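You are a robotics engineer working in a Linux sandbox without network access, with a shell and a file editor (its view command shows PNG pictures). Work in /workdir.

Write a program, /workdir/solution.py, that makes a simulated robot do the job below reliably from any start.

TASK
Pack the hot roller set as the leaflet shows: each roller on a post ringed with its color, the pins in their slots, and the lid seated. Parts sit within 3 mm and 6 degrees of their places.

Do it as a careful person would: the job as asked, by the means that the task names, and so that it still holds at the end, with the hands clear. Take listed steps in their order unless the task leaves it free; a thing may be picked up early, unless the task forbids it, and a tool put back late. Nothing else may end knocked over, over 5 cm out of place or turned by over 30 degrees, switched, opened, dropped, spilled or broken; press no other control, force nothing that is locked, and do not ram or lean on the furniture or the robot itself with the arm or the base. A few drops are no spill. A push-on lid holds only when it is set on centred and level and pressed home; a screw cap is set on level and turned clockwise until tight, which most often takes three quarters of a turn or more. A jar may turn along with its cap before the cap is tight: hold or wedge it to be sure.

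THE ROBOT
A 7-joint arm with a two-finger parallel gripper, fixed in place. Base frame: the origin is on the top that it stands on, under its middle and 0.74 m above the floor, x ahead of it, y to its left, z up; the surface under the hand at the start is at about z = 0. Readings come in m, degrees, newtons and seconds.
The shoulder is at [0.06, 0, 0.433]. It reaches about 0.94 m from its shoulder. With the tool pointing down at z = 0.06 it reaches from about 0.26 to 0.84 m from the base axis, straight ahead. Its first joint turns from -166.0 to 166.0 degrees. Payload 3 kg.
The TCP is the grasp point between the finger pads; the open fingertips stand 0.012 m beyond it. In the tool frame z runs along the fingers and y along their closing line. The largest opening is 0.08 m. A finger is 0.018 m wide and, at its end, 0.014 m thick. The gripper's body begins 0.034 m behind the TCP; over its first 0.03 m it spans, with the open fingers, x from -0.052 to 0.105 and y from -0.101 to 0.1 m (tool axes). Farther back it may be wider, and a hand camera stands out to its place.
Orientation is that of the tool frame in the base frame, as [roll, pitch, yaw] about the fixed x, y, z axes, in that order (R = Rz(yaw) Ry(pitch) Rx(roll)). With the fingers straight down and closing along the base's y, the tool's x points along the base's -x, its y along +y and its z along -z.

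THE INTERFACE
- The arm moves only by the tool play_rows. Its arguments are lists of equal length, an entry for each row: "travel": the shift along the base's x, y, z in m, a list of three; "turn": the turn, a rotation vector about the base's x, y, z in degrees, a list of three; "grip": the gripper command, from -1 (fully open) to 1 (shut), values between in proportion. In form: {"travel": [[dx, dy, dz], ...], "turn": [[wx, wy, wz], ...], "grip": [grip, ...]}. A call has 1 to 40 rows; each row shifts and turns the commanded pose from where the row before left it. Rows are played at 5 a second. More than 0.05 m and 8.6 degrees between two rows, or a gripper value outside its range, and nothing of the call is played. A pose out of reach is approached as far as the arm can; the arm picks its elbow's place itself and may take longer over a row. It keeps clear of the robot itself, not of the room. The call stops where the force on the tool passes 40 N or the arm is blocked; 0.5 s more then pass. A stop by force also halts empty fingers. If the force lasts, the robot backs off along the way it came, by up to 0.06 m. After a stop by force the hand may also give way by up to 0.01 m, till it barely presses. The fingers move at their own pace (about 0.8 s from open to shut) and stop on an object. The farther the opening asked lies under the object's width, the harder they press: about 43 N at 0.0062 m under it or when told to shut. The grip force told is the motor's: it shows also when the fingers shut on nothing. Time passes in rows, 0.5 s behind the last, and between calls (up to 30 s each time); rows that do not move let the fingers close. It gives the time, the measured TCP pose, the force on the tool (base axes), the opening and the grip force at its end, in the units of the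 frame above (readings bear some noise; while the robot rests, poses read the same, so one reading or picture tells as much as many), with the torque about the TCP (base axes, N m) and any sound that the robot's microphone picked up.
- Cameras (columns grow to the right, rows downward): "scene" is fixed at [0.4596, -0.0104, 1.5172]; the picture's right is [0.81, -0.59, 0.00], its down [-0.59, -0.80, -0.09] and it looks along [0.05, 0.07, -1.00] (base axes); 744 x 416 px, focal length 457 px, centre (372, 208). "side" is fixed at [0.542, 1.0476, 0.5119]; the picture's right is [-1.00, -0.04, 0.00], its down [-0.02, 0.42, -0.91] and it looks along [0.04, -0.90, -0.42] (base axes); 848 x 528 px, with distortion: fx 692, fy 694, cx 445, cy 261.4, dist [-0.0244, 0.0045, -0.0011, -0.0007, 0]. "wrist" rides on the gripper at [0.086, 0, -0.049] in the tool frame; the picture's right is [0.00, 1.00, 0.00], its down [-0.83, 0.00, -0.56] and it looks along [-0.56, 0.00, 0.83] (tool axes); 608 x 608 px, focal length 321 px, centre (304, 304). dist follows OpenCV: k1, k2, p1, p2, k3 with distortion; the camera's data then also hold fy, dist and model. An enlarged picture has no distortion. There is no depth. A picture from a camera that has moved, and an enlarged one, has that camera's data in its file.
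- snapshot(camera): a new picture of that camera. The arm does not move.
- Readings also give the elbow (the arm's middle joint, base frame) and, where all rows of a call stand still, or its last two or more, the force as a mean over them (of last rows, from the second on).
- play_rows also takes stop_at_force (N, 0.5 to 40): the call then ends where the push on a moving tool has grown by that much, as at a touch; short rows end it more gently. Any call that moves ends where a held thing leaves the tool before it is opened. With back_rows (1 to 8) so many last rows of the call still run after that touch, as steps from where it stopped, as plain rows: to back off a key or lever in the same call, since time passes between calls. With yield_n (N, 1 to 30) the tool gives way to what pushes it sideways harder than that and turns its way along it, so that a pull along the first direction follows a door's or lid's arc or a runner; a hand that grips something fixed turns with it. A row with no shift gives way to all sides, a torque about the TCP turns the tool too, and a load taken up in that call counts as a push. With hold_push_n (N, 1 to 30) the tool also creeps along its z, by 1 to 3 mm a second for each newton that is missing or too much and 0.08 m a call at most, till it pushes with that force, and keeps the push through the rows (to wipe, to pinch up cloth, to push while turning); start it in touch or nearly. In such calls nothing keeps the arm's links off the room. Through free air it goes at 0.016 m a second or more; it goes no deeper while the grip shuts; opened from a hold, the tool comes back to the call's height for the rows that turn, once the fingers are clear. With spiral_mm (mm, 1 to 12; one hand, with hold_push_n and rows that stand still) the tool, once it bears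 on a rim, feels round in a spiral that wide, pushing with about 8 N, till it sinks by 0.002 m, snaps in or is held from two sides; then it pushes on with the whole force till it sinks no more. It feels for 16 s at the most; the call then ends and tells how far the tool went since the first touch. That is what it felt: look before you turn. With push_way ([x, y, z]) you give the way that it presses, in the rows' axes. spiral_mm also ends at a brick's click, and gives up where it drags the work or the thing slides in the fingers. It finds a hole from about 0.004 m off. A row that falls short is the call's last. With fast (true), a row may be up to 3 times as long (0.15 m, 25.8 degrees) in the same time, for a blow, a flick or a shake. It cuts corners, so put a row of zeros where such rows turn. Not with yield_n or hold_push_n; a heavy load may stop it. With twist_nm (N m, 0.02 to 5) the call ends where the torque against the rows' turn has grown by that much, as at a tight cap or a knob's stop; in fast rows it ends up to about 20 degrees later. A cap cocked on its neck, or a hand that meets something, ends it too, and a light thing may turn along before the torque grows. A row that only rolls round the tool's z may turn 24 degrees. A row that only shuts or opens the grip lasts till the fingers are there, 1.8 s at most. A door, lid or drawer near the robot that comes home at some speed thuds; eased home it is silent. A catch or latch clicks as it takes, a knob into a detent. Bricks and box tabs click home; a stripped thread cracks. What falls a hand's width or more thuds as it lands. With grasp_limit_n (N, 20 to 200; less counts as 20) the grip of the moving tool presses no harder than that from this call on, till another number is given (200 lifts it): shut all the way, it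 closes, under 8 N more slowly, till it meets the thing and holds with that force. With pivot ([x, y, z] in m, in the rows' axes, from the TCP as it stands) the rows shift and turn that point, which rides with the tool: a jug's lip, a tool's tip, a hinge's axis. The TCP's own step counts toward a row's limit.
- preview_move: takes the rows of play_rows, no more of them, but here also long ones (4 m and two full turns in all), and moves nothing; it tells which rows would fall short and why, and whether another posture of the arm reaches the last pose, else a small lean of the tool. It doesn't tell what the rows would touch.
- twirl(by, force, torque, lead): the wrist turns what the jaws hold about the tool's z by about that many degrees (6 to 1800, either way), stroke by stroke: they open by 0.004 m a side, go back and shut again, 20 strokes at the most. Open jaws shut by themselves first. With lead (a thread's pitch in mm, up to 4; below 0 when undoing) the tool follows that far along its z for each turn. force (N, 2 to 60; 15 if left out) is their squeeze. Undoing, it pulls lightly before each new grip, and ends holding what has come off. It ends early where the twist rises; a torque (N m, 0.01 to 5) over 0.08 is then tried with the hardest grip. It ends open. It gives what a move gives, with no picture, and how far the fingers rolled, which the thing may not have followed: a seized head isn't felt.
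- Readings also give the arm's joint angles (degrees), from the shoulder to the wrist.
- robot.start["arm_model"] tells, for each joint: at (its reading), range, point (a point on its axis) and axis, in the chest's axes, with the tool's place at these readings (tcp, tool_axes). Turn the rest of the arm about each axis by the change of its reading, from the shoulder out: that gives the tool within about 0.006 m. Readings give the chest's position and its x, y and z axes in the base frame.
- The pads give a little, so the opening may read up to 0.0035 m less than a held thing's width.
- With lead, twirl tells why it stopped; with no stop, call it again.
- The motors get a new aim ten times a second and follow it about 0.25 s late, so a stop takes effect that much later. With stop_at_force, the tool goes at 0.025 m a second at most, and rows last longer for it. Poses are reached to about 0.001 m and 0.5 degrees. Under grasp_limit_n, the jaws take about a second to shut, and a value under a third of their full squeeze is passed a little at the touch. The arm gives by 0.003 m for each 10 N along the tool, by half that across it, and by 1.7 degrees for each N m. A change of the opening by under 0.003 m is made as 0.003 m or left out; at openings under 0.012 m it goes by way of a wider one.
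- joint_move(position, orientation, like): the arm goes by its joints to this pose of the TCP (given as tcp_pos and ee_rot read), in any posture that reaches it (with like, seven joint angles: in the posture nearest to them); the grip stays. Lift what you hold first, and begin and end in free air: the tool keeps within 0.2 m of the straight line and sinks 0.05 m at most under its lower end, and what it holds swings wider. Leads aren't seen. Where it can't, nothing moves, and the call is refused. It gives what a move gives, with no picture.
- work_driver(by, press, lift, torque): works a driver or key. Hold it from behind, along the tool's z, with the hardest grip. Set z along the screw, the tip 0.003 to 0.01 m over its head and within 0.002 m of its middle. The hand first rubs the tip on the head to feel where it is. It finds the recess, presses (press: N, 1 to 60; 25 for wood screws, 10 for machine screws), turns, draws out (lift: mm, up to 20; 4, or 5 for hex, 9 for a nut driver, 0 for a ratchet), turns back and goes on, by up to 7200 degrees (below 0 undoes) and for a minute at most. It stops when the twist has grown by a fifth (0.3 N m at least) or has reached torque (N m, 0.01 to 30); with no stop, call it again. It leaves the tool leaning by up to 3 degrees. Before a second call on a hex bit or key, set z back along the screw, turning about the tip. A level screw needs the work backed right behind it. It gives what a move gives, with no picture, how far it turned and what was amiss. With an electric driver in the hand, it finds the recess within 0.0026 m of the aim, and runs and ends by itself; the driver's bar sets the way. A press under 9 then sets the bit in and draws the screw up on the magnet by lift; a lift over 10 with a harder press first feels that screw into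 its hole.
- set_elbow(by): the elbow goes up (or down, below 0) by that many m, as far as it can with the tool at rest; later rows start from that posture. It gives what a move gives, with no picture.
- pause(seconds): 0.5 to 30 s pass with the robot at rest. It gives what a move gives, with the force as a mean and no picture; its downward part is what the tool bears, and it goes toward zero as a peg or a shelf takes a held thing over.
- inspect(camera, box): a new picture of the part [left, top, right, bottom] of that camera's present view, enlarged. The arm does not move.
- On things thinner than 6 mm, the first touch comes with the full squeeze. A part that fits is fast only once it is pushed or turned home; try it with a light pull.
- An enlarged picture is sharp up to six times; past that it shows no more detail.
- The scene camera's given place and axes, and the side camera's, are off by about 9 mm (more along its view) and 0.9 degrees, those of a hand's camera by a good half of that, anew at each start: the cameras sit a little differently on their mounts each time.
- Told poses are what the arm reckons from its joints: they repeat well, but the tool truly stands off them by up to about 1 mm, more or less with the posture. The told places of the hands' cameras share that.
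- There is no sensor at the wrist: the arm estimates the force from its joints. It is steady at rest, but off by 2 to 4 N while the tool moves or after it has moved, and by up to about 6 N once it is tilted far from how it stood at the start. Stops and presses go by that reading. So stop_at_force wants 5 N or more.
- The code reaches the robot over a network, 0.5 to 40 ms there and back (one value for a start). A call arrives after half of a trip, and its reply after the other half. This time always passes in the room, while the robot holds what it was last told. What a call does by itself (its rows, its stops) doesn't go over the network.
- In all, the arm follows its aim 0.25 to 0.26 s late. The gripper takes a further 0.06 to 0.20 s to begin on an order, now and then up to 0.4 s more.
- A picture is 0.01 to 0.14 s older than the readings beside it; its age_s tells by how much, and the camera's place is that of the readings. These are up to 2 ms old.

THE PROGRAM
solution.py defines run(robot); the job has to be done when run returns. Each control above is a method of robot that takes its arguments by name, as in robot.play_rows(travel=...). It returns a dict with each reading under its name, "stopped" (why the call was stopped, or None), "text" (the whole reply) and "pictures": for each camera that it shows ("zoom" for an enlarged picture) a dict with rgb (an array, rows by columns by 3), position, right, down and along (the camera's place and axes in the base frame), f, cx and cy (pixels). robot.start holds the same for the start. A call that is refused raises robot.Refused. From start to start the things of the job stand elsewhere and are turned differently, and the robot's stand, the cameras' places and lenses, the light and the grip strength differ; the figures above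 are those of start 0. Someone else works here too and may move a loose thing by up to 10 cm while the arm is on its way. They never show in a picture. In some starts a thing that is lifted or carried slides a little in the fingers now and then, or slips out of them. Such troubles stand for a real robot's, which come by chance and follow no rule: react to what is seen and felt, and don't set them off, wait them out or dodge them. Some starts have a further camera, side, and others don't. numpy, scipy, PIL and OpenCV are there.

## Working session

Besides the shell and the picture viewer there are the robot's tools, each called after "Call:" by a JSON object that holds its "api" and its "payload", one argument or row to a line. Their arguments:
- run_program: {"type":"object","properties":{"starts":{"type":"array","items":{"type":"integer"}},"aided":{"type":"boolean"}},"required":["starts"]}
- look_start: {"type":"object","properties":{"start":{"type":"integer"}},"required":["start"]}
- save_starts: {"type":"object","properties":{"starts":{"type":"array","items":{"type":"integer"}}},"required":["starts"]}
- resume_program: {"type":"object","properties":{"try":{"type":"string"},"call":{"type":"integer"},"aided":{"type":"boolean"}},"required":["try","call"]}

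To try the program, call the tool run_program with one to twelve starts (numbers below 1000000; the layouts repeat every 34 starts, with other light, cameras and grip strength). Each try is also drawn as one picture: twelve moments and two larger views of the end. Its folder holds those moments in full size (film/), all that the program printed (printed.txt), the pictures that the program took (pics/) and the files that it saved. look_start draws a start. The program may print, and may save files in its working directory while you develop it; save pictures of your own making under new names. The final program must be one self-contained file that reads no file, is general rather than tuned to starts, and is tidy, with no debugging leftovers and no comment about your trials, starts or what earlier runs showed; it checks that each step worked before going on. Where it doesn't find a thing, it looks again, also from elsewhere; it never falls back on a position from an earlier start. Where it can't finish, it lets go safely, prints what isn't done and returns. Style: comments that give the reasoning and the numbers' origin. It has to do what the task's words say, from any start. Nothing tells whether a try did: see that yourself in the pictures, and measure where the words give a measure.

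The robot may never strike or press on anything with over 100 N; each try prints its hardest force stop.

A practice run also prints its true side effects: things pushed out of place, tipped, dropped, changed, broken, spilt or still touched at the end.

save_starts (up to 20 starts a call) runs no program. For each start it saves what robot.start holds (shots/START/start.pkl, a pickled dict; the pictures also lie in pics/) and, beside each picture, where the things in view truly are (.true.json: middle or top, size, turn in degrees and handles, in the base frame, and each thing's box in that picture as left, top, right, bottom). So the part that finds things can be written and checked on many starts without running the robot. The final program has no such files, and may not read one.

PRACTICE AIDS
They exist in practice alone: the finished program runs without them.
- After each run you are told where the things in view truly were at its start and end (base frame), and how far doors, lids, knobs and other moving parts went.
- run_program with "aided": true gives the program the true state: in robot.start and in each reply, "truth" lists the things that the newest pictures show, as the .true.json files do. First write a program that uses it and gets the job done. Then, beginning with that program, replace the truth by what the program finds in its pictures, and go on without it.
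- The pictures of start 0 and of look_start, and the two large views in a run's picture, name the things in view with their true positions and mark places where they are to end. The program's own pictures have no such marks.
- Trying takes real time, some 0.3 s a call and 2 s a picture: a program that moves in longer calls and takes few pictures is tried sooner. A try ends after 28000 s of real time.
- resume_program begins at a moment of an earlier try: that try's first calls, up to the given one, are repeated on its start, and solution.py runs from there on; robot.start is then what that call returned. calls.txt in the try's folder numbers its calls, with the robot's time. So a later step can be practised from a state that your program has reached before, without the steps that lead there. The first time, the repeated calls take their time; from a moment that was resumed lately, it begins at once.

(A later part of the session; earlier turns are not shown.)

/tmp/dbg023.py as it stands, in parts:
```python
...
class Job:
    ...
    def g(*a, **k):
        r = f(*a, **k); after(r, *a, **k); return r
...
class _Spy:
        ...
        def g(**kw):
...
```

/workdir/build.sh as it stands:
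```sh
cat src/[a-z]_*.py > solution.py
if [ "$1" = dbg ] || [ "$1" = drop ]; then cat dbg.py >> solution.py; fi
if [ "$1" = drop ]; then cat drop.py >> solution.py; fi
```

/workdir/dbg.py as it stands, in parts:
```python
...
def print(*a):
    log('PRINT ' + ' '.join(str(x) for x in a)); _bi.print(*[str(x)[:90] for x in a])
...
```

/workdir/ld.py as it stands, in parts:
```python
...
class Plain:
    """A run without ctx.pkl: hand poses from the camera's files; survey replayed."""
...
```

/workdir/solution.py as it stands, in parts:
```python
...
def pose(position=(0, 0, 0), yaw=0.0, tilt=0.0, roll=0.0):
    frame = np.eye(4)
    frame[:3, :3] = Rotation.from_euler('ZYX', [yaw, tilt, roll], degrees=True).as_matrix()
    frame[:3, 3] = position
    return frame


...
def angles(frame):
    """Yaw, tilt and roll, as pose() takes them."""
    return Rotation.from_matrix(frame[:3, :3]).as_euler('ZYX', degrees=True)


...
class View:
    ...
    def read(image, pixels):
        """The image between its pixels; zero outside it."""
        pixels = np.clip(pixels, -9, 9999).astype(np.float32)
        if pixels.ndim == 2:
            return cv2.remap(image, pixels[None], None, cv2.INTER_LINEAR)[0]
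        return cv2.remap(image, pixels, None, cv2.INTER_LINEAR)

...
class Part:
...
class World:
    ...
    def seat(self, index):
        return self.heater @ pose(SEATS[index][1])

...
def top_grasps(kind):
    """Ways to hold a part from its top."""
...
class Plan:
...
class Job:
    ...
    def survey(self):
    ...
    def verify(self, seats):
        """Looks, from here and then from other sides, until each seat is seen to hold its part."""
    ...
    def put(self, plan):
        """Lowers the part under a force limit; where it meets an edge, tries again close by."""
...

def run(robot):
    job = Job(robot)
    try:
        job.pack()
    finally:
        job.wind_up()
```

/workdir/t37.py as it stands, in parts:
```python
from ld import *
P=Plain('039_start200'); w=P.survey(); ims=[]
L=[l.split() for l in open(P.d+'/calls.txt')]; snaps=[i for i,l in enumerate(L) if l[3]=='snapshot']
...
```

```bash
cd /workdir; cp cand_047.py solution.py; sed -n '/class Plain/,$p' ld.py; cat mkres.py | head -30; sed -n '/^class World/,/def seat/p' src/c_world.py | head -40
```

```text
class Plain:
    """A run without ctx.pkl: hand poses from the camera's files; survey replayed."""
    def __init__(s,d):
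        s.d=d if d.startswith('runs') else 'runs/'+d; s.fs=sorted(glob.glob(s.d+'/pics/*_wrist.png'),key=lambda f:int(f.split('/')[-1].split('_')[0]))[1:]; s.cam=S.Camera()
    def view(s,p,gap=0.08):
        pic=load(s.fs[p-1]); r,dn,al=(np.array(pic[k],float) for k in ('right','down','along'))
        y=r/np.linalg.norm(r); x=0.83*dn+0.56*al; x-=x@y*y; x/=np.linalg.norm(x); H=np.eye(4); H[:3,:3]=np.c_[x,y,np.cross(x,y)]
        H[:3,3]=np.array(pic['position'])-H[:3,:3]@S.CAMERA
        return S.View(s.cam,pic,H,gap)
    def survey(s):
        vs=[s.view(p) for p in range(1,8)]; s.cam.balance(vs,[S.apply(v.hand,FING) for v in vs]); [v.develop() for v in vs]
        w=s.w=S.World(); h=S.find_heater(vs,set()); s.cv=[s.view(p) for p in range(8,12)]
        w.heater,s.share=S.fit(s.cv,S.heater_shape(set()),h,S.ON_TABLE,reaches=(40,30,22,14,10,7,5,3,2,2),calibrate=True)
        s.w0=s.cam.white.copy(); blk=S.apply(w.heater,BLK); s.cam.balance(s.cv,[blk[v.shows(blk)] for v in s.cv])
        [v.develop() for v in vs+s.cv]; w.leaflet=S.find_leaflet(vs,w.heater); s.vs=vs
        return w
FING=S.lattice([-0.005],np.array([-1,1])*0.058,np.linspace(0.012,0.022,20)); BLK=S.lattice(np.linspace(.104,.123,5),np.linspace(-.036,.036,4),[.072])
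# usage: mkres.py run pic  -> dbg build whose Job starts from the world known at that picture
import sys,pickle,os,numpy as np
os.system('sh build.sh dbg')
c=pickle.load(open(f'runs/{sys.argv[1]}/ctx.pkl','rb'))[int(sys.argv[2])-1]
L=lambda a:'None' if a is None else 'np.array(%r)'%np.asarray(a).tolist()
open('solution.py','a').write(f'''
def _restore(self):
    w=self.world; w.heater={L(c['heater'])}; w.leaflet={L(c['leaflet'])}; w.rack={L(c['rack'])}; w.filled={c['filled']!r}
    w.loose=[{','.join('Part(%r,%s,1.0,None,%r)'%(k,L(f),bool(a)) for k,f,a in c['loose'])}]
    self.camera.mount={L(c['mount'])}; self.camera.white=np.float32({L(c['white'])}); self.surveyed=True; self.kind={c['kind']!r}
    {sys.argv[3] if sys.argv[3:] else 'pass'}
Job.survey=_restore
''')
print('call',c['call'])
class World:
    def __init__(self):
        self.heater = self.leaflet = self.rack = None
        self.loose = []                      # parts that are still to be packed
        self.filled = set()                  # indices into SEATS

    def seat(self, index):
```

```bash
cd /workdir; cat > t38.py <<'EOF'
import numpy as np, ld
import solution as S
p = ld.Plain('039_start200'); w = p.survey()
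L = lambda a: 'np.array(%r)' % np.asarray(a).tolist()
seats = [np.round(w.seat(i)[:3,3],3) for i in range(4)]
print(seats)
me = int(np.argmin([np.linalg.norm(s[:2]-(0.391,-0.017)) for s in seats]))
open('solution.py','w').write(open('cand_047.py').read() + f'''

def run(robot):
    job = Job(robot); w = job.world
    w.heater = {L(w.heater)}; w.leaflet = {L(w.leaflet)}; w.filled = set(range(4)) - {{{me}}}
    job.camera.mount = {L(p.cam.mount)}; job.camera.white = np.float32({L(p.cam.white)})
    job.arm.grip = 1
    grasp = [g for g in top_grasps('jumbo') if g.cost == 0][0]
    hand = job.arm.hand
    place = pose(w.seat({me})[:3, 3], angles(hand)[0]) @ grasp.grip
    job.carried = Plan(Part('jumbo', w.seat({me})), {me}, grasp, place, place, 0, 0)
    job.put(job.carried)
    w.filled.add({me}); job.verify([{me}]); print('seated')
''')
EOF
python3 t38.py
```

```text
[array([ 0.389, -0.018,  0.046]), array([0.365, 0.032, 0.046]), array([0.342, 0.082, 0.046]), array([0.318, 0.132, 0.046])]
```

Call:
{"api": "resume_program", "payload": {
  "try": "039_start200",
  "call": 121
}}

```text
start 200: the program ran to its end; ended at 206 s after 23 calls; force stops 0; side effects: none; picture: runs/048_start200/film.png
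truly, at the start (base frame, m): roller heater middle [0.372, 0.096, 0.046], turned 116.0 degrees; jumbo roller middle [0.46, -0.161, 0.031], turned -37.0 degrees; jumbo roller middle [0.21, -0.045, 0.031], turned -89.0 degrees; jumbo roller middle [0.215, -0.391, 0.031], turned 34.0 degrees; jumbo roller middle [0.359, -0.142, 0.031], turned 35.0 degrees; large roller middle [0.133, -0.429, 0.031], turned 5.0 degrees; large roller middle [0.272, -0.205, 0.031], turned 42.0 degrees; large roller middle [0.062, -0.272, 0.031], turned -65.0 degrees; small roller middle [0.207, -0.306, 0.031], turned -145.0 degrees; small roller middle [0.102, -0.313, 0.031], turned -38.0 degrees; roller pin middle [0.559, 0.163, 0.035], turned -139.0 degrees; roller pin middle [0.578, 0.14, 0.035], turned -139.0 degrees; roller pin middle [0.598, 0.117, 0.035], turned -139.0 degrees; roller pin middle [0.615, 0.097, 0.035], turned -139.0 degrees; roller pin middle [0.635, 0.074, 0.035], turned -139.0 degrees; roller lid middle [0.753, 0.278, 0.051], turned 76.0 degrees
truly, at the end (base frame, m): roller heater middle [0.372, 0.097, 0.046], turned 116.0 degrees; jumbo roller middle [0.343, 0.083, 0.077], turned 49.0 degrees; jumbo roller middle [0.319, 0.133, 0.077], turned -33.0 degrees; jumbo roller middle [0.367, 0.034, 0.077], turned 149.0 degrees; jumbo roller middle [0.391, -0.016, 0.077], turned 16.0 degrees; large roller middle [0.133, -0.429, 0.031], turned 5.0 degrees; large roller middle [0.272, -0.205, 0.031], turned 42.0 degrees; large roller middle [0.062, -0.272, 0.031], turned -65.0 degrees; small roller middle [0.207, -0.306, 0.031], turned -145.0 degrees; small roller middle [0.102, -0.313, 0.031], turned -38.0 degrees; roller pin middle [0.559, 0.163, 0.035], turned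 -139.0 degrees; roller pin middle [0.578, 0.14, 0.035], turned -139.0 degrees; roller pin middle [0.598, 0.117, 0.035], turned -139.0 degrees; roller pin middle [0.615, 0.097, 0.035], turned -139.0 degrees; roller pin middle [0.635, 0.074, 0.035], turned -139.0 degrees; roller lid middle [0.753, 0.278, 0.051], turned 76.0 degrees
Setback: the jumbo roller came up with the open fingers.
seated
```

```bash
cd /workdir; sh build.sh; cmp solution.py cand_047.py && echo same; cat t36.py
```

```text
same
import numpy as np, solution as S
# true end places as run_program reported them: heater x y yaw | 9 rollers x y | 5 pins x y yaw | lid x y yaw (mm)
D={194:"402 -3 -121|457 27 430 -20 485 74 401 -68 406 71 382 31 430 112 339 -41 360 -7|345 -101 59 301 -75 59 384 -125 60 324 -89 59 363 -112 59|402 -4 59",
195:"569 12 -135|592 -11 631 27 552 -50 670 66 592 84 559 50 625 117 528 19 499 -10|454 -33 -135 473 -52 -135 490 -69 -135 524 -103 -135 505 -84 -135|570 12 45",
196:"336 -56 41|274 -68 232 -103 356 4 314 -31 344 -95 309 -126 273 -156 408 -39 377 -66|389 56 41 422 18 41 452 -16 41 404 38 41 436 2 -139|335 -56 -139",
197:"295 427 -172|408 412 300 396 245 388 354 403 309 465 356 472 402 479 226 453 265 459|176 458 -172 179 436 -172 190 364 -172 183 412 -172 187 386 -172|296 428 -172",
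198:"271 303 -94|299 246 303 300 306 355 311 411 244 420 238 325 241 372 235 281 232 240|262 191 -94 312 187 86 288 188 -94 217 194 -94 240 192 -94|272 303 -94",
199:"121 374 -3|13 412 123 406 68 408 178 403 53 343 6 344 99 339 144 337 185 335|231 320 177 233 346 177 234 367 177 236 392 177 237 418 177|122 374 177",
200:"372 96 116|343 82 319 133 366 33 390 -16 432 51 452 9 412 94 393 133 375 170|281 178 -64 365 219 -64 344 208 -64 322 198 -64 300 187 -64|371 97 116",
201:"413 -15 -46|398 46 360 86 436 7 474 -33 310 42 342 9 374 -25 405 -57 433 -86|459 -129 -46 475 -112 -46 491 -96 -46 508 -80 -46 526 -64 134|414 -15 134",
202:"421 -106 80|390 -100 380 -154 370 -208 399 -46 436 -224 444 -178 452 -131 460 -88 467 -48|393 14 -100 416 10 -100 440 5 -100 464 1 -100 490 -4 -100|421 -106 -100",
203:"514 260 -33|439 347 532 286 577 256 485 316 400 292 439 267 478 241 515 217 549 194|610 199 147 622 219 147 595 177 -33 583 159 -33 634 238 147|514 260 -33",
204:"527 205 138|589 108 466 217 506 181 547 145 601 186 566 218 636 156 503 274 533 247|459 298 -41 475 317 -42 444 281 -42 428 263 -42 412 245 -42|527 205 138",
205:"173 376 -16|129 422 182 406 234 392 76 438 54 374 144 348 99 361 226 324 186 336|268 300 -16 275 323 -16 289 369 -16 282 346 -16 296 392 -16|172 377 -16"}
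kinds=[k for k,_ in S.SEATS]
for n,s in D.items():
    h,r,p,l=[np.array(x.split(),float) for x in s.split('|')]
    pts=np.vstack([r.reshape(-1,2),p.reshape(-1,3)[:,:2],l[:2]])/1000
    best=None
    for dy in np.linspace(-.5,.5,11):      # the heater's turn is told to a whole degree
        H=S.pose((h[0]/1000,h[1]/1000,0),h[2]+dy); seats=np.array([S.apply(H,at)[:2] for _,at in S.SEATS])
        M=np.linalg.norm(pts[:,None]-seats,axis=2)+9*np.not_equal.outer(kinds,kinds); e=M.min(1)*1000
        if best is None or (e[:9]**2).sum()<(best[0][:9]**2).sum(): best=e,len(set(M.argmin(1)))
    e,cnt=best; yaw=np.abs((np.append(p[2::3],l[2])-h[2]+90)%180-90).max()
    print(n,'seats used',cnt,'worst mm: rollers %.1f pins %.1f lid %.1f'%(e[:9].max(),e[9:14].max(),e[14]),'turn',yaw)
```

Call:
{"api": "run_program", "payload": {
  "starts": [206,207,208,209,210,211,212,213,214,215,216,217]
}}

```text
start 206: the program ran to its end; ended at 534 s after 393 calls; force stops 0; side effects: none; picture: runs/049_start206/film.png
truly, at the start (base frame, m): roller heater middle [0.272, 0.189, 0.046], turned -94.0 degrees; jumbo roller middle [0.167, -0.252, 0.031], turned -147.0 degrees; jumbo roller middle [0.329, -0.335, 0.031], turned 145.0 degrees; jumbo roller middle [0.354, -0.047, 0.031], turned -169.0 degrees; jumbo roller middle [0.449, 0.07, 0.031], turned -179.0 degrees; large roller middle [0.371, -0.14, 0.031], turned 111.0 degrees; large roller middle [0.446, -0.023, 0.031], turned -68.0 degrees; large roller middle [0.127, 0.247, 0.031], turned -125.0 degrees; small roller middle [0.435, -0.169, 0.031], turned 90.0 degrees; small roller middle [0.485, -0.232, 0.031], turned 112.0 degrees; roller pin middle [0.289, 0.426, 0.035], turned -97.0 degrees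; roller pin middle [0.319, 0.422, 0.035], turned -97.0 degrees; roller pin middle [0.349, 0.419, 0.035], turned -97.0 degrees; roller pin middle [0.375, 0.415, 0.035], turned -97.0 degrees; roller pin middle [0.405, 0.412, 0.035], turned -97.0 degrees; roller lid middle [0.401, 0.638, 0.051], turned 125.0 degrees
truly, at the end (base frame, m): roller heater middle [0.272, 0.189, 0.046], turned -94.0 degrees; jumbo roller middle [0.304, 0.186, 0.077], turned -47.0 degrees; jumbo roller middle [0.308, 0.241, 0.077], turned -115.0 degrees; jumbo roller middle [0.312, 0.296, 0.077], turned -114.0 degrees; jumbo roller middle [0.3, 0.131, 0.077], turned -153.0 degrees; large roller middle [0.242, 0.258, 0.077], turned -133.0 degrees; large roller middle [0.239, 0.211, 0.077], turned 18.0 degrees; large roller middle [0.245, 0.305, 0.077], turned -115.0 degrees; small roller middle [0.233, 0.127, 0.077], turned 146.0 degrees; small roller middle [0.236, 0.167, 0.077], turned -162.0 degrees; roller pin middle [0.241, 0.078, 0.08], turned -94.0 degrees; roller pin middle [0.217, 0.079, 0.08], turned -94.0 degrees; roller pin middle [0.289, 0.074, 0.08], turned -94.0 degrees; roller pin middle [0.265, 0.076, 0.08], turned -94.0 degrees; roller pin middle [0.313, 0.073, 0.08], turned -94.0 degrees; roller lid middle [0.273, 0.189, 0.09], turned 86.0 degrees
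Done: all rollers and pins are packed and the lid is seated.

start 207: the program ran to its end; ended at 511 s after 387 calls; force stops 0; side effects: none; picture: runs/049_start207/film.png
truly, at the start (base frame, m): roller heater middle [0.393, 0.244, 0.046], turned 83.0 degrees; jumbo roller middle [0.21, -0.202, 0.031], turned -71.0 degrees; jumbo roller middle [0.252, 0.339, 0.031], turned 156.0 degrees; jumbo roller middle [0.191, 0.266, 0.031], turned 5.0 degrees; jumbo roller middle [0.193, -0.015, 0.031], turned 131.0 degrees; large roller middle [0.271, 0.005, 0.031], turned -131.0 degrees; large roller middle [0.334, -0.09, 0.031], turned -42.0 degrees; large roller middle [0.382, -0.022, 0.031], turned -171.0 degrees; small roller middle [0.14, 0.347, 0.031], turned -140.0 degrees; small roller middle [0.273, -0.108, 0.031], turned 6.0 degrees; roller pin middle [0.31, 0.464, 0.035], turned -87.0 degrees; roller pin middle [0.34, 0.466, 0.035], turned -87.0 degrees; roller pin middle [0.37, 0.467, 0.035], turned -87.0 degrees; roller pin middle [0.397, 0.469, 0.035], turned -87.0 degrees; roller pin middle [0.427, 0.471, 0.035], turned -87.0 degrees; roller lid middle [0.313, 0.712, 0.051], turned -70.0 degrees
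truly, at the end (base frame, m): roller heater middle [0.393, 0.244, 0.046], turned 83.0 degrees; jumbo roller middle [0.368, 0.302, 0.077], turned 26.0 degrees; jumbo roller middle [0.348, 0.139, 0.077], turned 87.0 degrees; jumbo roller middle [0.362, 0.248, 0.077], turned -137.0 degrees; jumbo roller middle [0.355, 0.193, 0.077], turned 48.0 degrees; large roller middle [0.414, 0.126, 0.077], turned -108.0 degrees; large roller middle [0.426, 0.22, 0.077], turned 56.0 degrees; large roller middle [0.42, 0.173, 0.077], turned -74.0 degrees; small roller middle [0.435, 0.304, 0.077], turned 154.0 degrees; small roller middle [0.431, 0.264, 0.077], turned 73.0 degrees; roller pin middle [0.456, 0.351, 0.08], turned -97.0 degrees; roller pin middle [0.432, 0.353, 0.08], turned -97.0 degrees; roller pin middle [0.405, 0.357, 0.08], turned -97.0 degrees; roller pin middle [0.384, 0.359, 0.08], turned -97.0 degrees; roller pin middle [0.359, 0.362, 0.08], turned -97.0 degrees; roller lid middle [0.394, 0.244, 0.09], turned -97.0 degrees
Done: all rollers and pins are packed and the lid is seated.

start 208: the program ran to its end; ended at 519 s after 377 calls; force stops 0; side effects: none; picture: runs/049_start208/film.png
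truly, at the start (base frame, m): roller heater middle [0.461, 0.064, 0.046], turned -132.0 degrees; jumbo roller middle [0.037, -0.18, 0.031], turned -43.0 degrees; jumbo roller middle [0.192, -0.188, 0.031], turned -65.0 degrees; jumbo roller middle [0.11, -0.267, 0.031], turned 111.0 degrees; jumbo roller middle [0.282, -0.271, 0.031], turned 177.0 degrees; large roller middle [0.575, -0.088, 0.031], turned -20.0 degrees; large roller middle [0.347, 0.222, 0.031], turned 165.0 degrees; large roller middle [0.263, -0.089, 0.031], turned -148.0 degrees; small roller middle [0.342, -0.315, 0.031], turned 57.0 degrees; small roller middle [0.621, -0.039, 0.031], turned -24.0 degrees; roller pin middle [0.59, 0.231, 0.035], turned -120.0 degrees; roller pin middle [0.617, 0.216, 0.035], turned -120.0 degrees; roller pin middle [0.643, 0.201, 0.035], turned -120.0 degrees; roller pin middle [0.666, 0.188, 0.035], turned -120.0 degrees; roller pin middle [0.692, 0.173, 0.035], turned -120.0 degrees; roller lid middle [0.786, 0.345, 0.051], turned -81.0 degrees
truly, at the end (base frame, m): roller heater middle [0.461, 0.064, 0.046], turned -132.0 degrees; jumbo roller middle [0.558, 0.125, 0.077], turned 66.0 degrees; jumbo roller middle [0.448, 0.001, 0.077], turned -17.0 degrees; jumbo roller middle [0.484, 0.042, 0.077], turned -173.0 degrees; jumbo roller middle [0.521, 0.084, 0.077], turned -120.0 degrees; large roller middle [0.448, 0.102, 0.077], turned 44.0 degrees; large roller middle [0.511, 0.173, 0.077], turned -176.0 degrees; large roller middle [0.479, 0.138, 0.077], turned -85.0 degrees; small roller middle [0.418, 0.069, 0.077], turned 121.0 degrees; small roller middle [0.392, 0.039, 0.077], turned -23.0 degrees; roller pin middle [0.351, 0.012, 0.08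], turned -132.0 degrees; roller pin middle [0.422, -0.053, 0.08], turned -132.0 degrees; roller pin middle [0.386, -0.021, 0.08], turned -132.0 degrees; roller pin middle [0.404, -0.036, 0.08], turned -131.0 degrees; roller pin middle [0.366, -0.003, 0.08], turned -132.0 degrees; roller lid middle [0.461, 0.065, 0.09], turned -132.0 degrees
Done: all rollers and pins are packed and the lid is seated.

start 209: the program ran to its end; ended at 499 s after 374 calls; force stops 0; side effects: none; picture: runs/049_start209/film.png
truly, at the start (base frame, m): roller heater middle [0.451, -0.24, 0.046], turned 178.0 degrees; jumbo roller middle [-0.008, -0.31, 0.031], turned -31.0 degrees; jumbo roller middle [0.106, -0.385, 0.031], turned 7.0 degrees; jumbo roller middle [0.27, -0.386, 0.031], turned 153.0 degrees; jumbo roller middle [0.225, -0.288, 0.031], turned 132.0 degrees; large roller middle [0.373, -0.046, 0.031], turned 144.0 degrees; large roller middle [0.289, -0.102, 0.031], turned -144.0 degrees; large roller middle [0.466, -0.071, 0.031], turned 101.0 degrees; small roller middle [0.086, -0.268, 0.031], turned 8.0 degrees; small roller middle [0.167, -0.211, 0.031], turned -176.0 degrees; roller pin middle [0.673, -0.176, 0.035], turned -158.0 degrees; roller pin middle [0.684, -0.204, 0.035], turned -158.0 degrees; roller pin middle [0.695, -0.232, 0.035], turned -158.0 degrees; roller pin middle [0.705, -0.256, 0.035], turned -158.0 degrees; roller pin middle [0.717, -0.284, 0.035], turned -158.0 degrees; roller lid middle [0.889, -0.155, 0.051], turned 75.0 degrees
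truly, at the end (base frame, m): roller heater middle [0.451, -0.24, 0.046], turned 178.0 degrees; jumbo roller middle [0.395, -0.271, 0.077], turned 42.0 degrees; jumbo roller middle [0.504, -0.274, 0.077], turned 50.0 degrees; jumbo roller middle [0.559, -0.276, 0.077], turned -165.0 degrees; jumbo roller middle [0.449, -0.272, 0.077], turned 160.0 degrees; large roller middle [0.566, -0.209, 0.077], turned 157.0 degrees; large roller middle [0.52, -0.208, 0.077], turned -131.0 degrees; large roller middle [0.472, -0.206, 0.077], turned 98.0 degrees; small roller middle [0.387, -0.203, 0.077], turned 36.0 degrees; small roller middle [0.428, -0.205, 0.077], turned -149.0 degrees; roller pin middle [0.34, -0.189, 0.08], turned 178.0 degrees; roller pin middle [0.34, -0.213, 0.08], turned 178.0 degrees; roller pin middle [0.338, -0.237, 0.08], turned 178.0 degrees; roller pin middle [0.337, -0.285, 0.08], turned 178.0 degrees; roller pin middle [0.337, -0.261, 0.08], turned 178.0 degrees; roller lid middle [0.451, -0.241, 0.09], turned -2.0 degrees
Done: all rollers and pins are packed and the lid is seated.

start 210: the program ran to its end; ended at 565 s after 397 calls; force stops 0; side effects: none; picture: runs/049_start210/film.png
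truly, at the start (base frame, m): roller heater middle [0.138, 0.317, 0.046], turned 177.0 degrees; jumbo roller middle [0.317, 0.015, 0.031], turned 82.0 degrees; jumbo roller middle [0.372, 0.1, 0.031], turned -146.0 degrees; jumbo roller middle [0.495, 0.054, 0.031], turned 14.0 degrees; jumbo roller middle [0.189, 0.165, 0.031], turned -27.0 degrees; large roller middle [0.568, -0.004, 0.031], turned -118.0 degrees; large roller middle [0.482, -0.18, 0.031], turned -93.0 degrees; large roller middle [0.257, -0.093, 0.031], turned 47.0 degrees; small roller middle [0.442, 0.225, 0.031], turned -124.0 degrees; small roller middle [0.368, 0.337, 0.031], turned 128.0 degrees; roller pin middle [0.107, 0.493, 0.035], turned -112.0 degrees; roller pin middle [0.135, 0.482, 0.035], turned -112.0 degrees; roller pin middle [0.162, 0.471, 0.035], turned -112.0 degrees; roller pin middle [0.187, 0.461, 0.035], turned -112.0 degrees; roller pin middle [0.215, 0.45, 0.035], turned -112.0 degrees; roller lid middle [0.401, 0.747, 0.051], turned -92.0 degrees
truly, at the end (base frame, m): roller heater middle [0.138, 0.317, 0.046], turned 177.0 degrees; jumbo roller middle [0.246, 0.28, 0.077], turned 138.0 degrees; jumbo roller middle [0.191, 0.282, 0.077], turned -134.0 degrees; jumbo roller middle [0.137, 0.285, 0.077], turned 132.0 degrees; jumbo roller middle [0.082, 0.287, 0.077], turned 120.0 degrees; large roller middle [0.16, 0.351, 0.077], turned -107.0 degrees; large roller middle [0.207, 0.349, 0.077], turned -66.0 degrees; large roller middle [0.254, 0.346, 0.077], turned 163.0 degrees; small roller middle [0.116, 0.353, 0.077], turned -20.0 degrees; small roller middle [0.076, 0.355, 0.077], turned -130.0 degrees; roller pin middle [0.022, 0.273, 0.08], turned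 -3.0 degrees; roller pin middle [0.028, 0.369, 0.08], turned -3.0 degrees; roller pin middle [0.026, 0.347, 0.08], turned 177.0 degrees; roller pin middle [0.025, 0.324, 0.08], turned 177.0 degrees; roller pin middle [0.023, 0.297, 0.08], turned 177.0 degrees; roller lid middle [0.139, 0.317, 0.09], turned -3.0 degrees
Done: all rollers and pins are packed and the lid is seated.

start 211: the program ran to its end; ended at 496 s after 377 calls; force stops 0; side effects: none; picture: runs/049_start211/film.png
truly, at the start (base frame, m): roller heater middle [0.382, 0.033, 0.046], turned 38.0 degrees; jumbo roller middle [0.174, -0.198, 0.031], turned 171.0 degrees; jumbo roller middle [0.184, -0.074, 0.031], turned 19.0 degrees; jumbo roller middle [0.248, -0.172, 0.031], turned -37.0 degrees; jumbo roller middle [0.108, -0.37, 0.031], turned 111.0 degrees; large roller middle [0.224, -0.249, 0.031], turned -108.0 degrees; large roller middle [0.278, -0.279, 0.031], turned -35.0 degrees; large roller middle [0.341, -0.238, 0.031], turned 11.0 degrees; small roller middle [0.328, -0.45, 0.031], turned -143.0 degrees; small roller middle [0.301, -0.385, 0.031], turned -33.0 degrees; roller pin middle [0.513, 0.194, 0.035], turned -133.0 degrees; roller pin middle [0.536, 0.174, 0.035], turned -133.0 degrees; roller pin middle [0.558, 0.154, 0.035], turned -133.0 degrees; roller pin middle [0.577, 0.135, 0.035], turned -133.0 degrees; roller pin middle [0.599, 0.115, 0.035], turned -133.0 degrees; roller lid middle [0.722, 0.258, 0.051], turned -6.0 degrees
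truly, at the end (base frame, m): roller heater middle [0.382, 0.033, 0.046], turned 38.0 degrees; jumbo roller middle [0.319, 0.025, 0.077], turned -151.0 degrees; jumbo roller middle [0.406, 0.092, 0.077], turned 56.0 degrees; jumbo roller middle [0.363, 0.058, 0.077], turned 29.0 degrees; jumbo roller middle [0.275, -0.009, 0.077], turned -166.0 degrees; large roller middle [0.387, -0.008, 0.077], turned -25.0 degrees; large roller middle [0.313, -0.064, 0.077], turned 2.0 degrees; large roller middle [0.35, -0.036, 0.077], turned 94.0 degrees; small roller middle [0.455, 0.044, 0.077], turned -90.0 degrees; small roller middle [0.423, 0.02, 0.077], turned 36.0 degrees; roller pin middle [0.502, 0.063, 0.08], turned -142.0 degrees; roller pin middle [0.472, 0.101, 0.08], turned -142.0 degrees; roller pin middle [0.443, 0.139, 0.08], turned -142.0 degrees; roller pin middle [0.456, 0.122, 0.08], turned -142.0 degrees; roller pin middle [0.487, 0.082, 0.08], turned -142.0 degrees; roller lid middle [0.383, 0.032, 0.09], turned 38.0 degrees
Done: all rollers and pins are packed and the lid is seated.

start 212: the program ran to its end; ended at 612 s after 451 calls; force stops 2, the hardest at 40 N; side effects: none; picture: runs/049_start212/film.png
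truly, at the start (base frame, m): roller heater middle [0.412, 0.001, 0.046], turned -144.0 degrees; jumbo roller middle [0.36, -0.262, 0.031], turned -97.0 degrees; jumbo roller middle [0.317, -0.349, 0.031], turned -79.0 degrees; jumbo roller middle [0.205, -0.414, 0.031], turned 27.0 degrees; jumbo roller middle [0.257, 0.094, 0.031], turned 64.0 degrees; large roller middle [0.199, -0.133, 0.031], turned 9.0 degrees; large roller middle [0.126, -0.36, 0.031], turned -35.0 degrees; large roller middle [0.457, -0.162, 0.031], turned -61.0 degrees; small roller middle [0.259, -0.22, 0.031], turned -65.0 degrees; small roller middle [0.156, -0.213, 0.031], turned 27.0 degrees; roller pin middle [0.509, 0.214, 0.035], turned -128.0 degrees; roller pin middle [0.533, 0.195, 0.035], turned -128.0 degrees; roller pin middle [0.556, 0.177, 0.035], turned -128.0 degrees; roller pin middle [0.578, 0.16, 0.035], turned -128.0 degrees; roller pin middle [0.601, 0.142, 0.035], turned -128.0 degrees; roller lid middle [0.781, 0.277, 0.051], turned 133.0 degrees
truly, at the end (base frame, m): roller heater middle [0.337, -0.013, 0.046], turned -144.0 degrees; jumbo roller middle [0.4, -0.007, 0.077], turned -62.0 degrees; jumbo roller middle [0.311, -0.071, 0.077], turned -43.0 degrees; jumbo roller middle [0.445, 0.025, 0.077], turned 93.0 degrees; jumbo roller middle [0.356, -0.039, 0.077], turned 99.0 degrees; large roller middle [0.41, 0.082, 0.077], turned 105.0 degrees; large roller middle [0.333, 0.027, 0.077], turned 76.0 degrees; large roller middle [0.372, 0.054, 0.077], turned 5.0 degrees; small roller middle [0.297, 0.001, 0.077], turned -14.0 degrees; small roller middle [0.264, -0.023, 0.077], turned 78.0 degrees; roller pin middle [0.232, -0.06, 0.08], turned -144.0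 degrees; roller pin middle [0.218, -0.041, 0.08], turned -144.0 degrees; roller pin middle [0.26, -0.099, 0.08], turned -144.0 degrees; roller pin middle [0.246, -0.079, 0.08], turned -144.0 degrees; roller pin middle [0.274, -0.119, 0.08], turned -144.0 degrees; roller lid middle [0.338, -0.013, 0.09], turned -144.0 degrees
Setback: the fingers did not get hold of the jumbo roller.
Setback: the fingers did not get hold of the jumbo roller.
Setback: the fingers did not get hold of the jumbo roller.
Done: all rollers and pins are packed and the lid is seated.

start 213: the program ran to its end; ended at 746 s after 506 calls; force stops 0; side effects: none; picture: runs/049_start213/film.png
truly, at the start (base frame, m): roller heater middle [0.379, 0.023, 0.046], turned -51.0 degrees; jumbo roller middle [0.774, -0.263, 0.031], turned -73.0 degrees; jumbo roller middle [0.726, -0.049, 0.031], turned -106.0 degrees; jumbo roller middle [0.733, -0.162, 0.031], turned 174.0 degrees; jumbo roller middle [0.505, -0.171, 0.031], turned 131.0 degrees; large roller middle [0.573, -0.133, 0.031], turned 170.0 degrees; large roller middle [0.543, -0.385, 0.031], turned 78.0 degrees; large roller middle [0.527, 0.115, 0.031], turned -138.0 degrees; small roller middle [0.574, 0.038, 0.031], turned -6.0 degrees; small roller middle [0.458, 0.152, 0.031], turned -11.0 degrees; roller pin middle [0.223, 0.219, 0.035], turned -30.0 degrees; roller pin middle [0.238, 0.245, 0.035], turned -30.0 degrees; roller pin middle [0.253, 0.271, 0.035], turned -30.0 degrees; roller pin middle [0.266, 0.294, 0.035], turned -30.0 degrees; roller pin middle [0.281, 0.32, 0.035], turned -30.0 degrees; roller lid middle [0.078, 0.424, 0.051], turned 141.0 degrees
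truly, at the end (base frame, m): roller heater middle [0.379, 0.023, 0.046], turned -51.0 degrees; jumbo roller middle [0.404, 0.044, 0.077], turned -33.0 degrees; jumbo roller middle [0.369, 0.086, 0.077], turned -126.0 degrees; jumbo roller middle [0.439, 0.001, 0.077], turned 169.0 degrees; jumbo roller middle [0.334, 0.128, 0.077], turned -144.0 degrees; large roller middle [0.339, 0.017, 0.077], turned 149.0 degrees; large roller middle [0.309, 0.053, 0.077], turned 87.0 degrees; large roller middle [0.28, 0.09, 0.077], turned -174.0 degrees; small roller middle [0.367, -0.017, 0.077], turned -57.0 degrees; small roller middle [0.393, -0.05, 0.077], turned 149.0 degrees; roller pin middle [0.414, -0.093, 0.08], turned 129.0 degrees; roller pin middle [0.451, -0.063, 0.08], turned 129.0 degrees; roller pin middle [0.502, 0.218, 0.011], turned -127.0 degrees; roller pin middle [0.47, -0.048, 0.08], turned 129.0 degrees; roller pin middle [0.489, -0.033, 0.08], turned 129.0 degrees; roller lid middle [0.078, 0.424, 0.051], turned 141.0 degrees
Setback: the pin slipped out of the fingers.
Setback: no grip leaves room for the pin.
Setback: no grip leaves room for the pin.
Setback: no grip leaves room for the pin.
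Setback: no grip leaves room for the pin.
Setback: no grip leaves room for the pin.
Setback: no grip leaves room for the pin.
Setback: no grip leaves room for the pin.
Not done; still to be packed: 1 x pin, 1 x lid.

start 214: the program ran to its end; ended at 869 s after 673 calls; force stops 0; side effects: none; picture: runs/049_start214/film.png
truly, at the start (base frame, m): roller heater middle [0.217, 0.521, 0.046], turned 179.0 degrees; jumbo roller middle [0.198, 0.195, 0.031], turned 4.0 degrees; jumbo roller middle [0.313, 0.148, 0.031], turned 95.0 degrees; jumbo roller middle [0.301, 0.278, 0.031], turned -108.0 degrees; jumbo roller middle [0.225, -0.031, 0.031], turned 67.0 degrees; large roller middle [0.056, 0.356, 0.031], turned 13.0 degrees; large roller middle [0.292, 0.207, 0.031], turned 62.0 degrees; large roller middle [0.355, 0.07, 0.031], turned 101.0 degrees; small roller middle [0.385, 0.351, 0.031], turned 87.0 degrees; small roller middle [0.427, -0.025, 0.031], turned -154.0 degrees; roller pin middle [0.11, 0.668, 0.035], turned -82.0 degrees; roller pin middle [0.14, 0.672, 0.035], turned -82.0 degrees; roller pin middle [0.169, 0.676, 0.035], turned -82.0 degrees; roller pin middle [0.196, 0.68, 0.035], turned -82.0 degrees; roller pin middle [0.226, 0.684, 0.035], turned -82.0 degrees; roller lid middle [0.221, 0.836, 0.051], turned -3.0 degrees
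truly, at the end (base frame, m): roller heater middle [0.216, 0.521, 0.046], turned 179.0 degrees; jumbo roller middle [0.271, 0.488, 0.077], turned 78.0 degrees; jumbo roller middle [0.161, 0.49, 0.077], turned 170.0 degrees; jumbo roller middle [0.326, 0.488, 0.077], turned -140.0 degrees; jumbo roller middle [0.216, 0.489, 0.077], turned 59.0 degrees; large roller middle [0.331, 0.554, 0.077], turned -62.0 degrees; large roller middle [0.283, 0.555, 0.077], turned 61.0 degrees; large roller middle [0.236, 0.556, 0.077], turned 102.0 degrees; small roller middle [0.152, 0.557, 0.077], turned 176.0 degrees; small roller middle [0.193, 0.556, 0.077], turned -18.0 degrees; roller pin middle [0.104, 0.569, 0.08], turned -1.0 degrees; roller pin middle [0.103, 0.473, 0.08], turned -1.0 degrees; roller pin middle [0.103, 0.499, 0.08], turned -1.0 degrees; roller pin middle [0.103, 0.523, 0.08], turned -1.0 degrees; roller pin middle [0.104, 0.545, 0.08], turned -1.0 degrees; roller lid middle [0.216, 0.522, 0.09], turned -1.0 degrees
Setback: the jumbo roller slipped out of the fingers.
Setback: there is no free way for the arm.
Setback: there is no free way for the arm.
Setback: the jumbo roller does not go into its place.
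Done: all rollers and pins are packed and the lid is seated.

start 215: the program ran to its end; ended at 587 s after 417 calls; force stops 0; side effects: none; picture: runs/049_start215/film.png
truly, at the start (base frame, m): roller heater middle [0.178, -0.348, 0.046], turned -162.0 degrees; jumbo roller middle [0.285, -0.784, 0.031], turned 73.0 degrees; jumbo roller middle [0.392, -0.65, 0.031], turned -79.0 degrees; jumbo roller middle [0.502, -0.661, 0.031], turned -131.0 degrees; jumbo roller middle [0.176, -0.652, 0.031], turned 176.0 degrees; large roller middle [0.171, -0.514, 0.031], turned 130.0 degrees; large roller middle [0.292, -0.524, 0.031], turned -97.0 degrees; large roller middle [0.454, -0.366, 0.031], turned 127.0 degrees; small roller middle [0.451, -0.46, 0.031], turned -41.0 degrees; small roller middle [0.349, -0.529, 0.031], turned -38.0 degrees; roller pin middle [0.168, -0.13, 0.035], turned -92.0 degrees; roller pin middle [0.198, -0.131, 0.035], turned -92.0 degrees; roller pin middle [0.228, -0.131, 0.035], turned -92.0 degrees; roller pin middle [0.255, -0.132, 0.035], turned -92.0 degrees; roller pin middle [0.285, -0.133, 0.035], turned -92.0 degrees; roller lid middle [0.38, 0.111, 0.051], turned -49.0 degrees
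truly, at the end (base frame, m): roller heater middle [0.178, -0.347, 0.046], turned -162.0 degrees; jumbo roller middle [0.241, -0.361, 0.077], turned 91.0 degrees; jumbo roller middle [0.293, -0.344, 0.077], turned -61.0 degrees; jumbo roller middle [0.136, -0.394, 0.077], turned -156.0 degrees; jumbo roller middle [0.188, -0.378, 0.077], turned -151.0 degrees; large roller middle [0.232, -0.294, 0.077], turned 132.0 degrees; large roller middle [0.187, -0.308, 0.077], turned -19.0 degrees; large roller middle [0.276, -0.28, 0.077], turned -154.0 degrees; small roller middle [0.145, -0.322, 0.077], turned -23.0 degrees; small roller middle [0.106, -0.334, 0.077], turned -5.0 degrees; roller pin middle [0.087, -0.429, 0.08], turned 18.0 degrees; roller pin middle [0.072, -0.383, 0.08], turned 18.0 degrees; roller pin middle [0.079, -0.406, 0.08], turned 18.0 degrees; roller pin middle [0.064, -0.358, 0.08], turned 18.0 degrees; roller pin middle [0.057, -0.336, 0.08], turned 18.0 degrees; roller lid middle [0.179, -0.347, 0.09], turned 18.0 degrees
Done: all rollers and pins are packed and the lid is seated.

start 216: the program ran to its end; ended at 507 s after 384 calls; force stops 0; side effects: none; picture: runs/049_start216/film.png
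truly, at the start (base frame, m): roller heater middle [0.397, -0.333, 0.046], turned -95.0 degrees; jumbo roller middle [0.32, -0.781, 0.031], turned 27.0 degrees; jumbo roller middle [0.389, -0.659, 0.031], turned -46.0 degrees; jumbo roller middle [0.512, -0.537, 0.031], turned 31.0 degrees; jumbo roller middle [0.134, -0.757, 0.031], turned 157.0 degrees; large roller middle [0.223, -0.349, 0.031], turned -133.0 degrees; large roller middle [0.133, -0.608, 0.031], turned -54.0 degrees; large roller middle [0.23, -0.456, 0.031], turned -179.0 degrees; small roller middle [0.157, -0.442, 0.031], turned -70.0 degrees; small roller middle [0.479, -0.672, 0.031], turned 12.0 degrees; roller pin middle [0.147, -0.206, 0.035], turned -83.0 degrees; roller pin middle [0.177, -0.202, 0.035], turned -83.0 degrees; roller pin middle [0.207, -0.198, 0.035], turned -83.0 degrees; roller pin middle [0.233, -0.195, 0.035], turned -83.0 degrees; roller pin middle [0.263, -0.191, 0.035], turned -83.0 degrees; roller lid middle [0.328, 0.085, 0.051], turned -25.0 degrees
truly, at the end (base frame, m): roller heater middle [0.397, -0.333, 0.046], turned -95.0 degrees; jumbo roller middle [0.438, -0.227, 0.077], turned 68.0 degrees; jumbo roller middle [0.434, -0.282, 0.077], turned -51.0 degrees; jumbo roller middle [0.424, -0.391, 0.077], turned -4.0 degrees; jumbo roller middle [0.429, -0.337, 0.077], turned 167.0 degrees; large roller middle [0.372, -0.217, 0.077], turned -123.0 degrees; large roller middle [0.368, -0.264, 0.077], turned -58.0 degrees; large roller middle [0.364, -0.31, 0.077], turned 161.0 degrees; small roller middle [0.36, -0.354, 0.077], turned -75.0 degrees; small roller middle [0.357, -0.396, 0.077], turned 7.0 degrees; roller pin middle [0.409, -0.448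, 0.08], turned -95.0 degrees; roller pin middle [0.364, -0.444, 0.08], turned -95.0 degrees; roller pin middle [0.338, -0.442, 0.08], turned -95.0 degrees; roller pin middle [0.436, -0.451, 0.08], turned -95.0 degrees; roller pin middle [0.385, -0.446, 0.08], turned -95.0 degrees; roller lid middle [0.398, -0.332, 0.09], turned -95.0 degrees
Done: all rollers and pins are packed and the lid is seated.

start 217: the program ran to its end; ended at 577 s after 387 calls; force stops 0; side effects: none; picture: runs/049_start217/film.png
truly, at the start (base frame, m): roller heater middle [0.156, 0.446, 0.046], turned -5.0 degrees; jumbo roller middle [0.403, 0.16, 0.031], turned 74.0 degrees; jumbo roller middle [0.398, -0.074, 0.031], turned 29.0 degrees; jumbo roller middle [0.381, 0.347, 0.031], turned 86.0 degrees; jumbo roller middle [0.297, -0.108, 0.031], turned -34.0 degrees; large roller middle [0.465, 0.147, 0.031], turned 160.0 degrees; large roller middle [0.419, 0.265, 0.031], turned 130.0 degrees; large roller middle [0.139, 0.25, 0.031], turned -159.0 degrees; small roller middle [0.226, 0.154, 0.031], turned 177.0 degrees; small roller middle [0.31, 0.277, 0.031], turned 13.0 degrees; roller pin middle [0.084, 0.593, 0.035], turned -89.0 degrees; roller pin middle [0.114, 0.593, 0.035], turned -89.0 degrees; roller pin middle [0.144, 0.594, 0.035], turned -89.0 degrees; roller pin middle [0.171, 0.595, 0.035], turned -89.0 degrees; roller pin middle [0.201, 0.596, 0.035], turned -89.0 degrees; roller lid middle [0.175, 0.781, 0.051], turned 11.0 degrees
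truly, at the end (base frame, m): roller heater middle [0.156, 0.446, 0.046], turned -5.0 degrees; jumbo roller middle [0.103, 0.482, 0.077], turned 159.0 degrees; jumbo roller middle [0.213, 0.473, 0.077], turned 144.0 degrees; jumbo roller middle [0.158, 0.477, 0.077], turned 155.0 degrees; jumbo roller middle [0.048, 0.487, 0.077], turned 81.0 degrees; large roller middle [0.085, 0.417, 0.077], turned 140.0 degrees; large roller middle [0.132, 0.412, 0.077], turned 109.0 degrees; large roller middle [0.038, 0.421, 0.077], turned -120.0 degrees; small roller middle [0.217, 0.405, 0.077], turned -67.0 degrees; small roller middle [0.176, 0.408, 0.077], turned 83.0 degrees; roller pin middle [0.268, 0.434, 0.08], turned -5.0 degrees; roller pin middle [0.271, 0.458, 0.08], turned 175.0 degrees; roller pin middle [0.265, 0.41, 0.08], turned -5.0 degrees; roller pin middle [0.272, 0.483, 0.08], turned 175.0 degrees; roller pin middle [0.264, 0.389, 0.08], turned -5.0 degrees; roller lid middle [0.155, 0.445, 0.09], turned 175.0 degrees
Done: all rollers and pins are packed and the lid is seated.
```

```bash
cd /workdir; cp solution.py good_049.py; cat mont.py; ls runs/049_start213/pics | grep -c wrist.png; ls runs/049_start212/pics | grep -c wrist.png; ls runs/049_start213/film
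```

```text
import sys,cv2,numpy as np
def mont(files,out,cols=3,size=608):
    ims=[]
    for f in files:
        im=cv2.imread(f) if isinstance(f,str) else f
        s=size/max(im.shape[:2]); im=cv2.resize(im,None,fx=s,fy=s,interpolation=cv2.INTER_AREA if s<1 else cv2.INTER_CUBIC)
        c=np.zeros((size,size,3),np.uint8); c[:im.shape[0],:im.shape[1]]=im[:size,:size]
        if isinstance(f,str): cv2.putText(c,f.split('/')[-1][:-4],(3,15),0,0.5,(0,255,255),1)
        ims.append(c)
    while len(ims)%cols: ims.append(np.zeros_like(ims[0]))
    cv2.imwrite(out,np.vstack([np.hstack(ims[i:i+cols]) for i in range(0,len(ims),cols)]))
if __name__=='__main__':
    mont(sys.argv[4:],sys.argv[1],int(sys.argv[2]),int(sys.argv[3]))
95
71
00_0s.png
01_21s.png
02_65s.png
03_91s.png
04_135s.png
05_169s.png
06_242s.png
07_305s.png
08_424s.png
09_530s.png
10_699s.png
11_746s.png
```

```bash
cd /workdir; F=$(ls runs/049_start213/pics/*_wrist.png | sort -t/ -k4 -n | tail -n 14 | head -n 6); python3 mont.py pics/m213.png 3 500 $F
```

```text
(no output)
```

View /workdir/pics/m213.png

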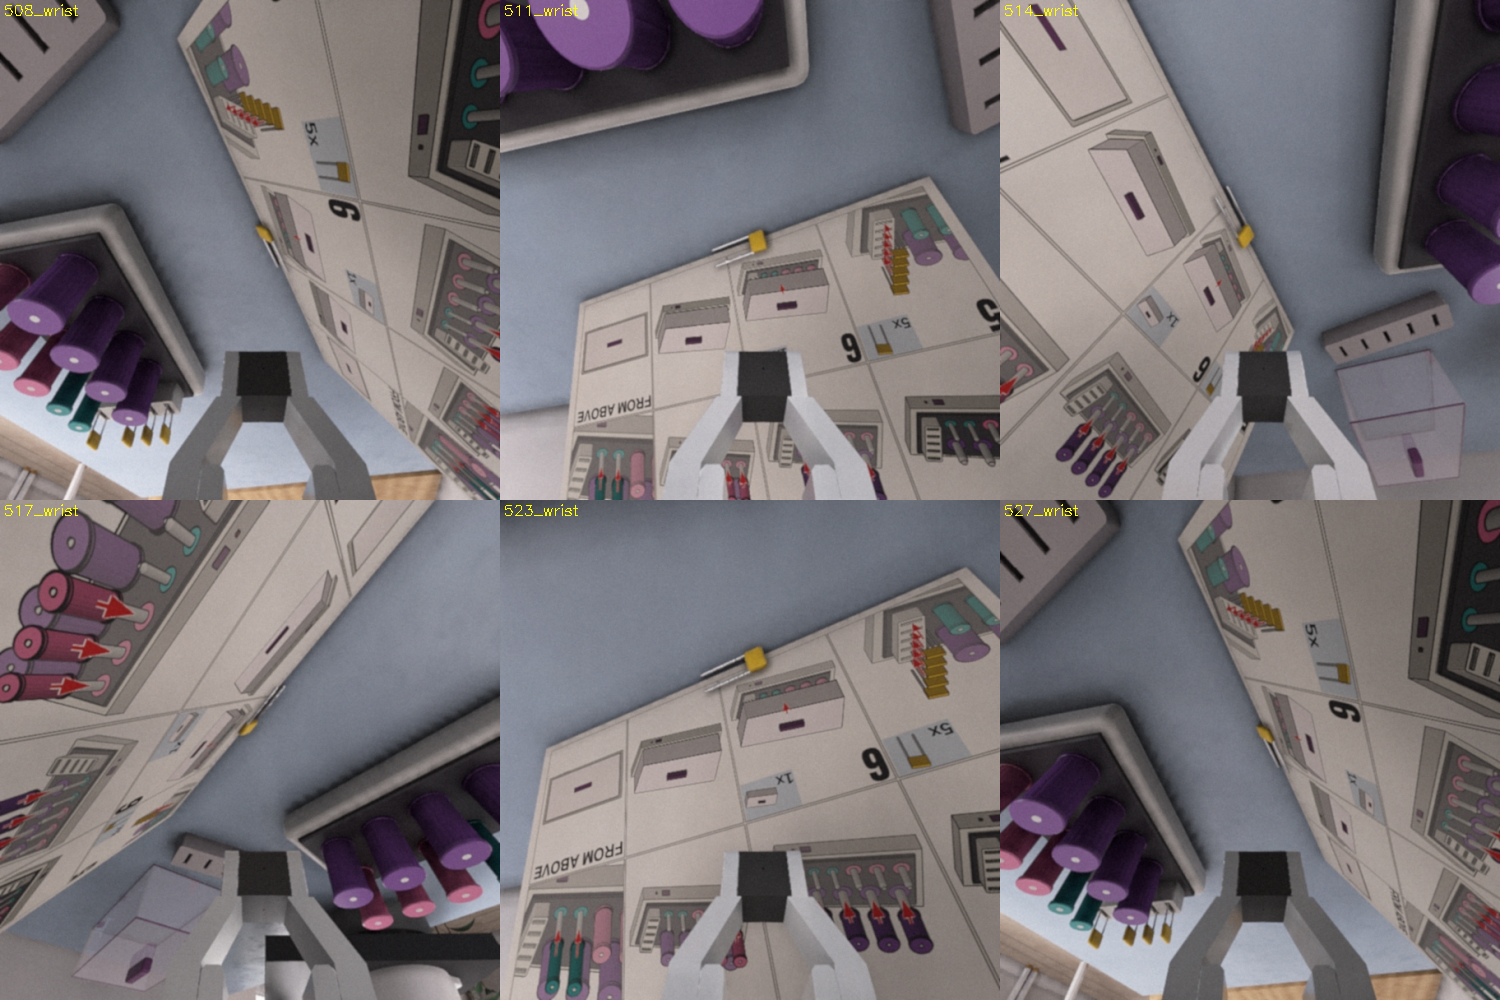

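```bash
cd /workdir; cat drop.py | head -40; F=$(ls runs/049_start212/pics/*_wrist.png | sort -t/ -k4 -n | sed -n '12,23p'); python3 mont.py pics/m212.png 4 380 $F
```

```text
# ---- dev only: lets parts fall on purpose, to practise the recovery
def _dropper():
    st = {}
    follow, lift = Arm.follow, Job.lift
    def _lift(self, plan):
        if 'rng' not in st:
            st['rng'] = rng = np.random.default_rng(int(abs(self.world.heater[0, 3]) * 1e7) + SEED)
            st['when'] = {k: int(rng.integers(sum(s[0] == k for s in SEATS))) for k in KINDS if rng.random() < ODDS[k]}
            st['count'] = dict.fromkeys(KINDS, 0)
        st['armed'] = None
        if st['when'].get(plan.kind) == st['count'][plan.kind]:
            st['armed'] = int(st['rng'].choice([0, 1, 2, 2, 2])); st['n'] = 0
        st['count'][plan.kind] += 1
        lift(self, plan)
    def _follow(arm, path, force=None):
        job = _T['job']
        if job.carried is not None and st.get('armed') is not None:
            st['n'] += 1
            if st['n'] > st['armed']:
                st['armed'] = None
                k = int(st["rng"].integers(min(len(path), 10)))
                rows = arm.rows((path + path[-1:] * 3)[:k + 3])
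                rows['grip'][k:] = [max(-1., 1 - 2 * (arm.gap + .02) / MAX_GAP)] * 3
                arm.reading = arm.robot.play_rows(**rows)
                log('DROP %s phase %d row %d/%d at %s' % (job.carried.kind, st['n'], k, len(path), arm.hand[:3, 3].round(3)))
                return 'dropped'
        return follow(arm, path, force)
    Arm.follow, Job.lift = _follow, _lift
SEED = 0
ODDS = dict(jumbo=0, large=0, small=0, pin=1, lid=0)
_dropper()
```

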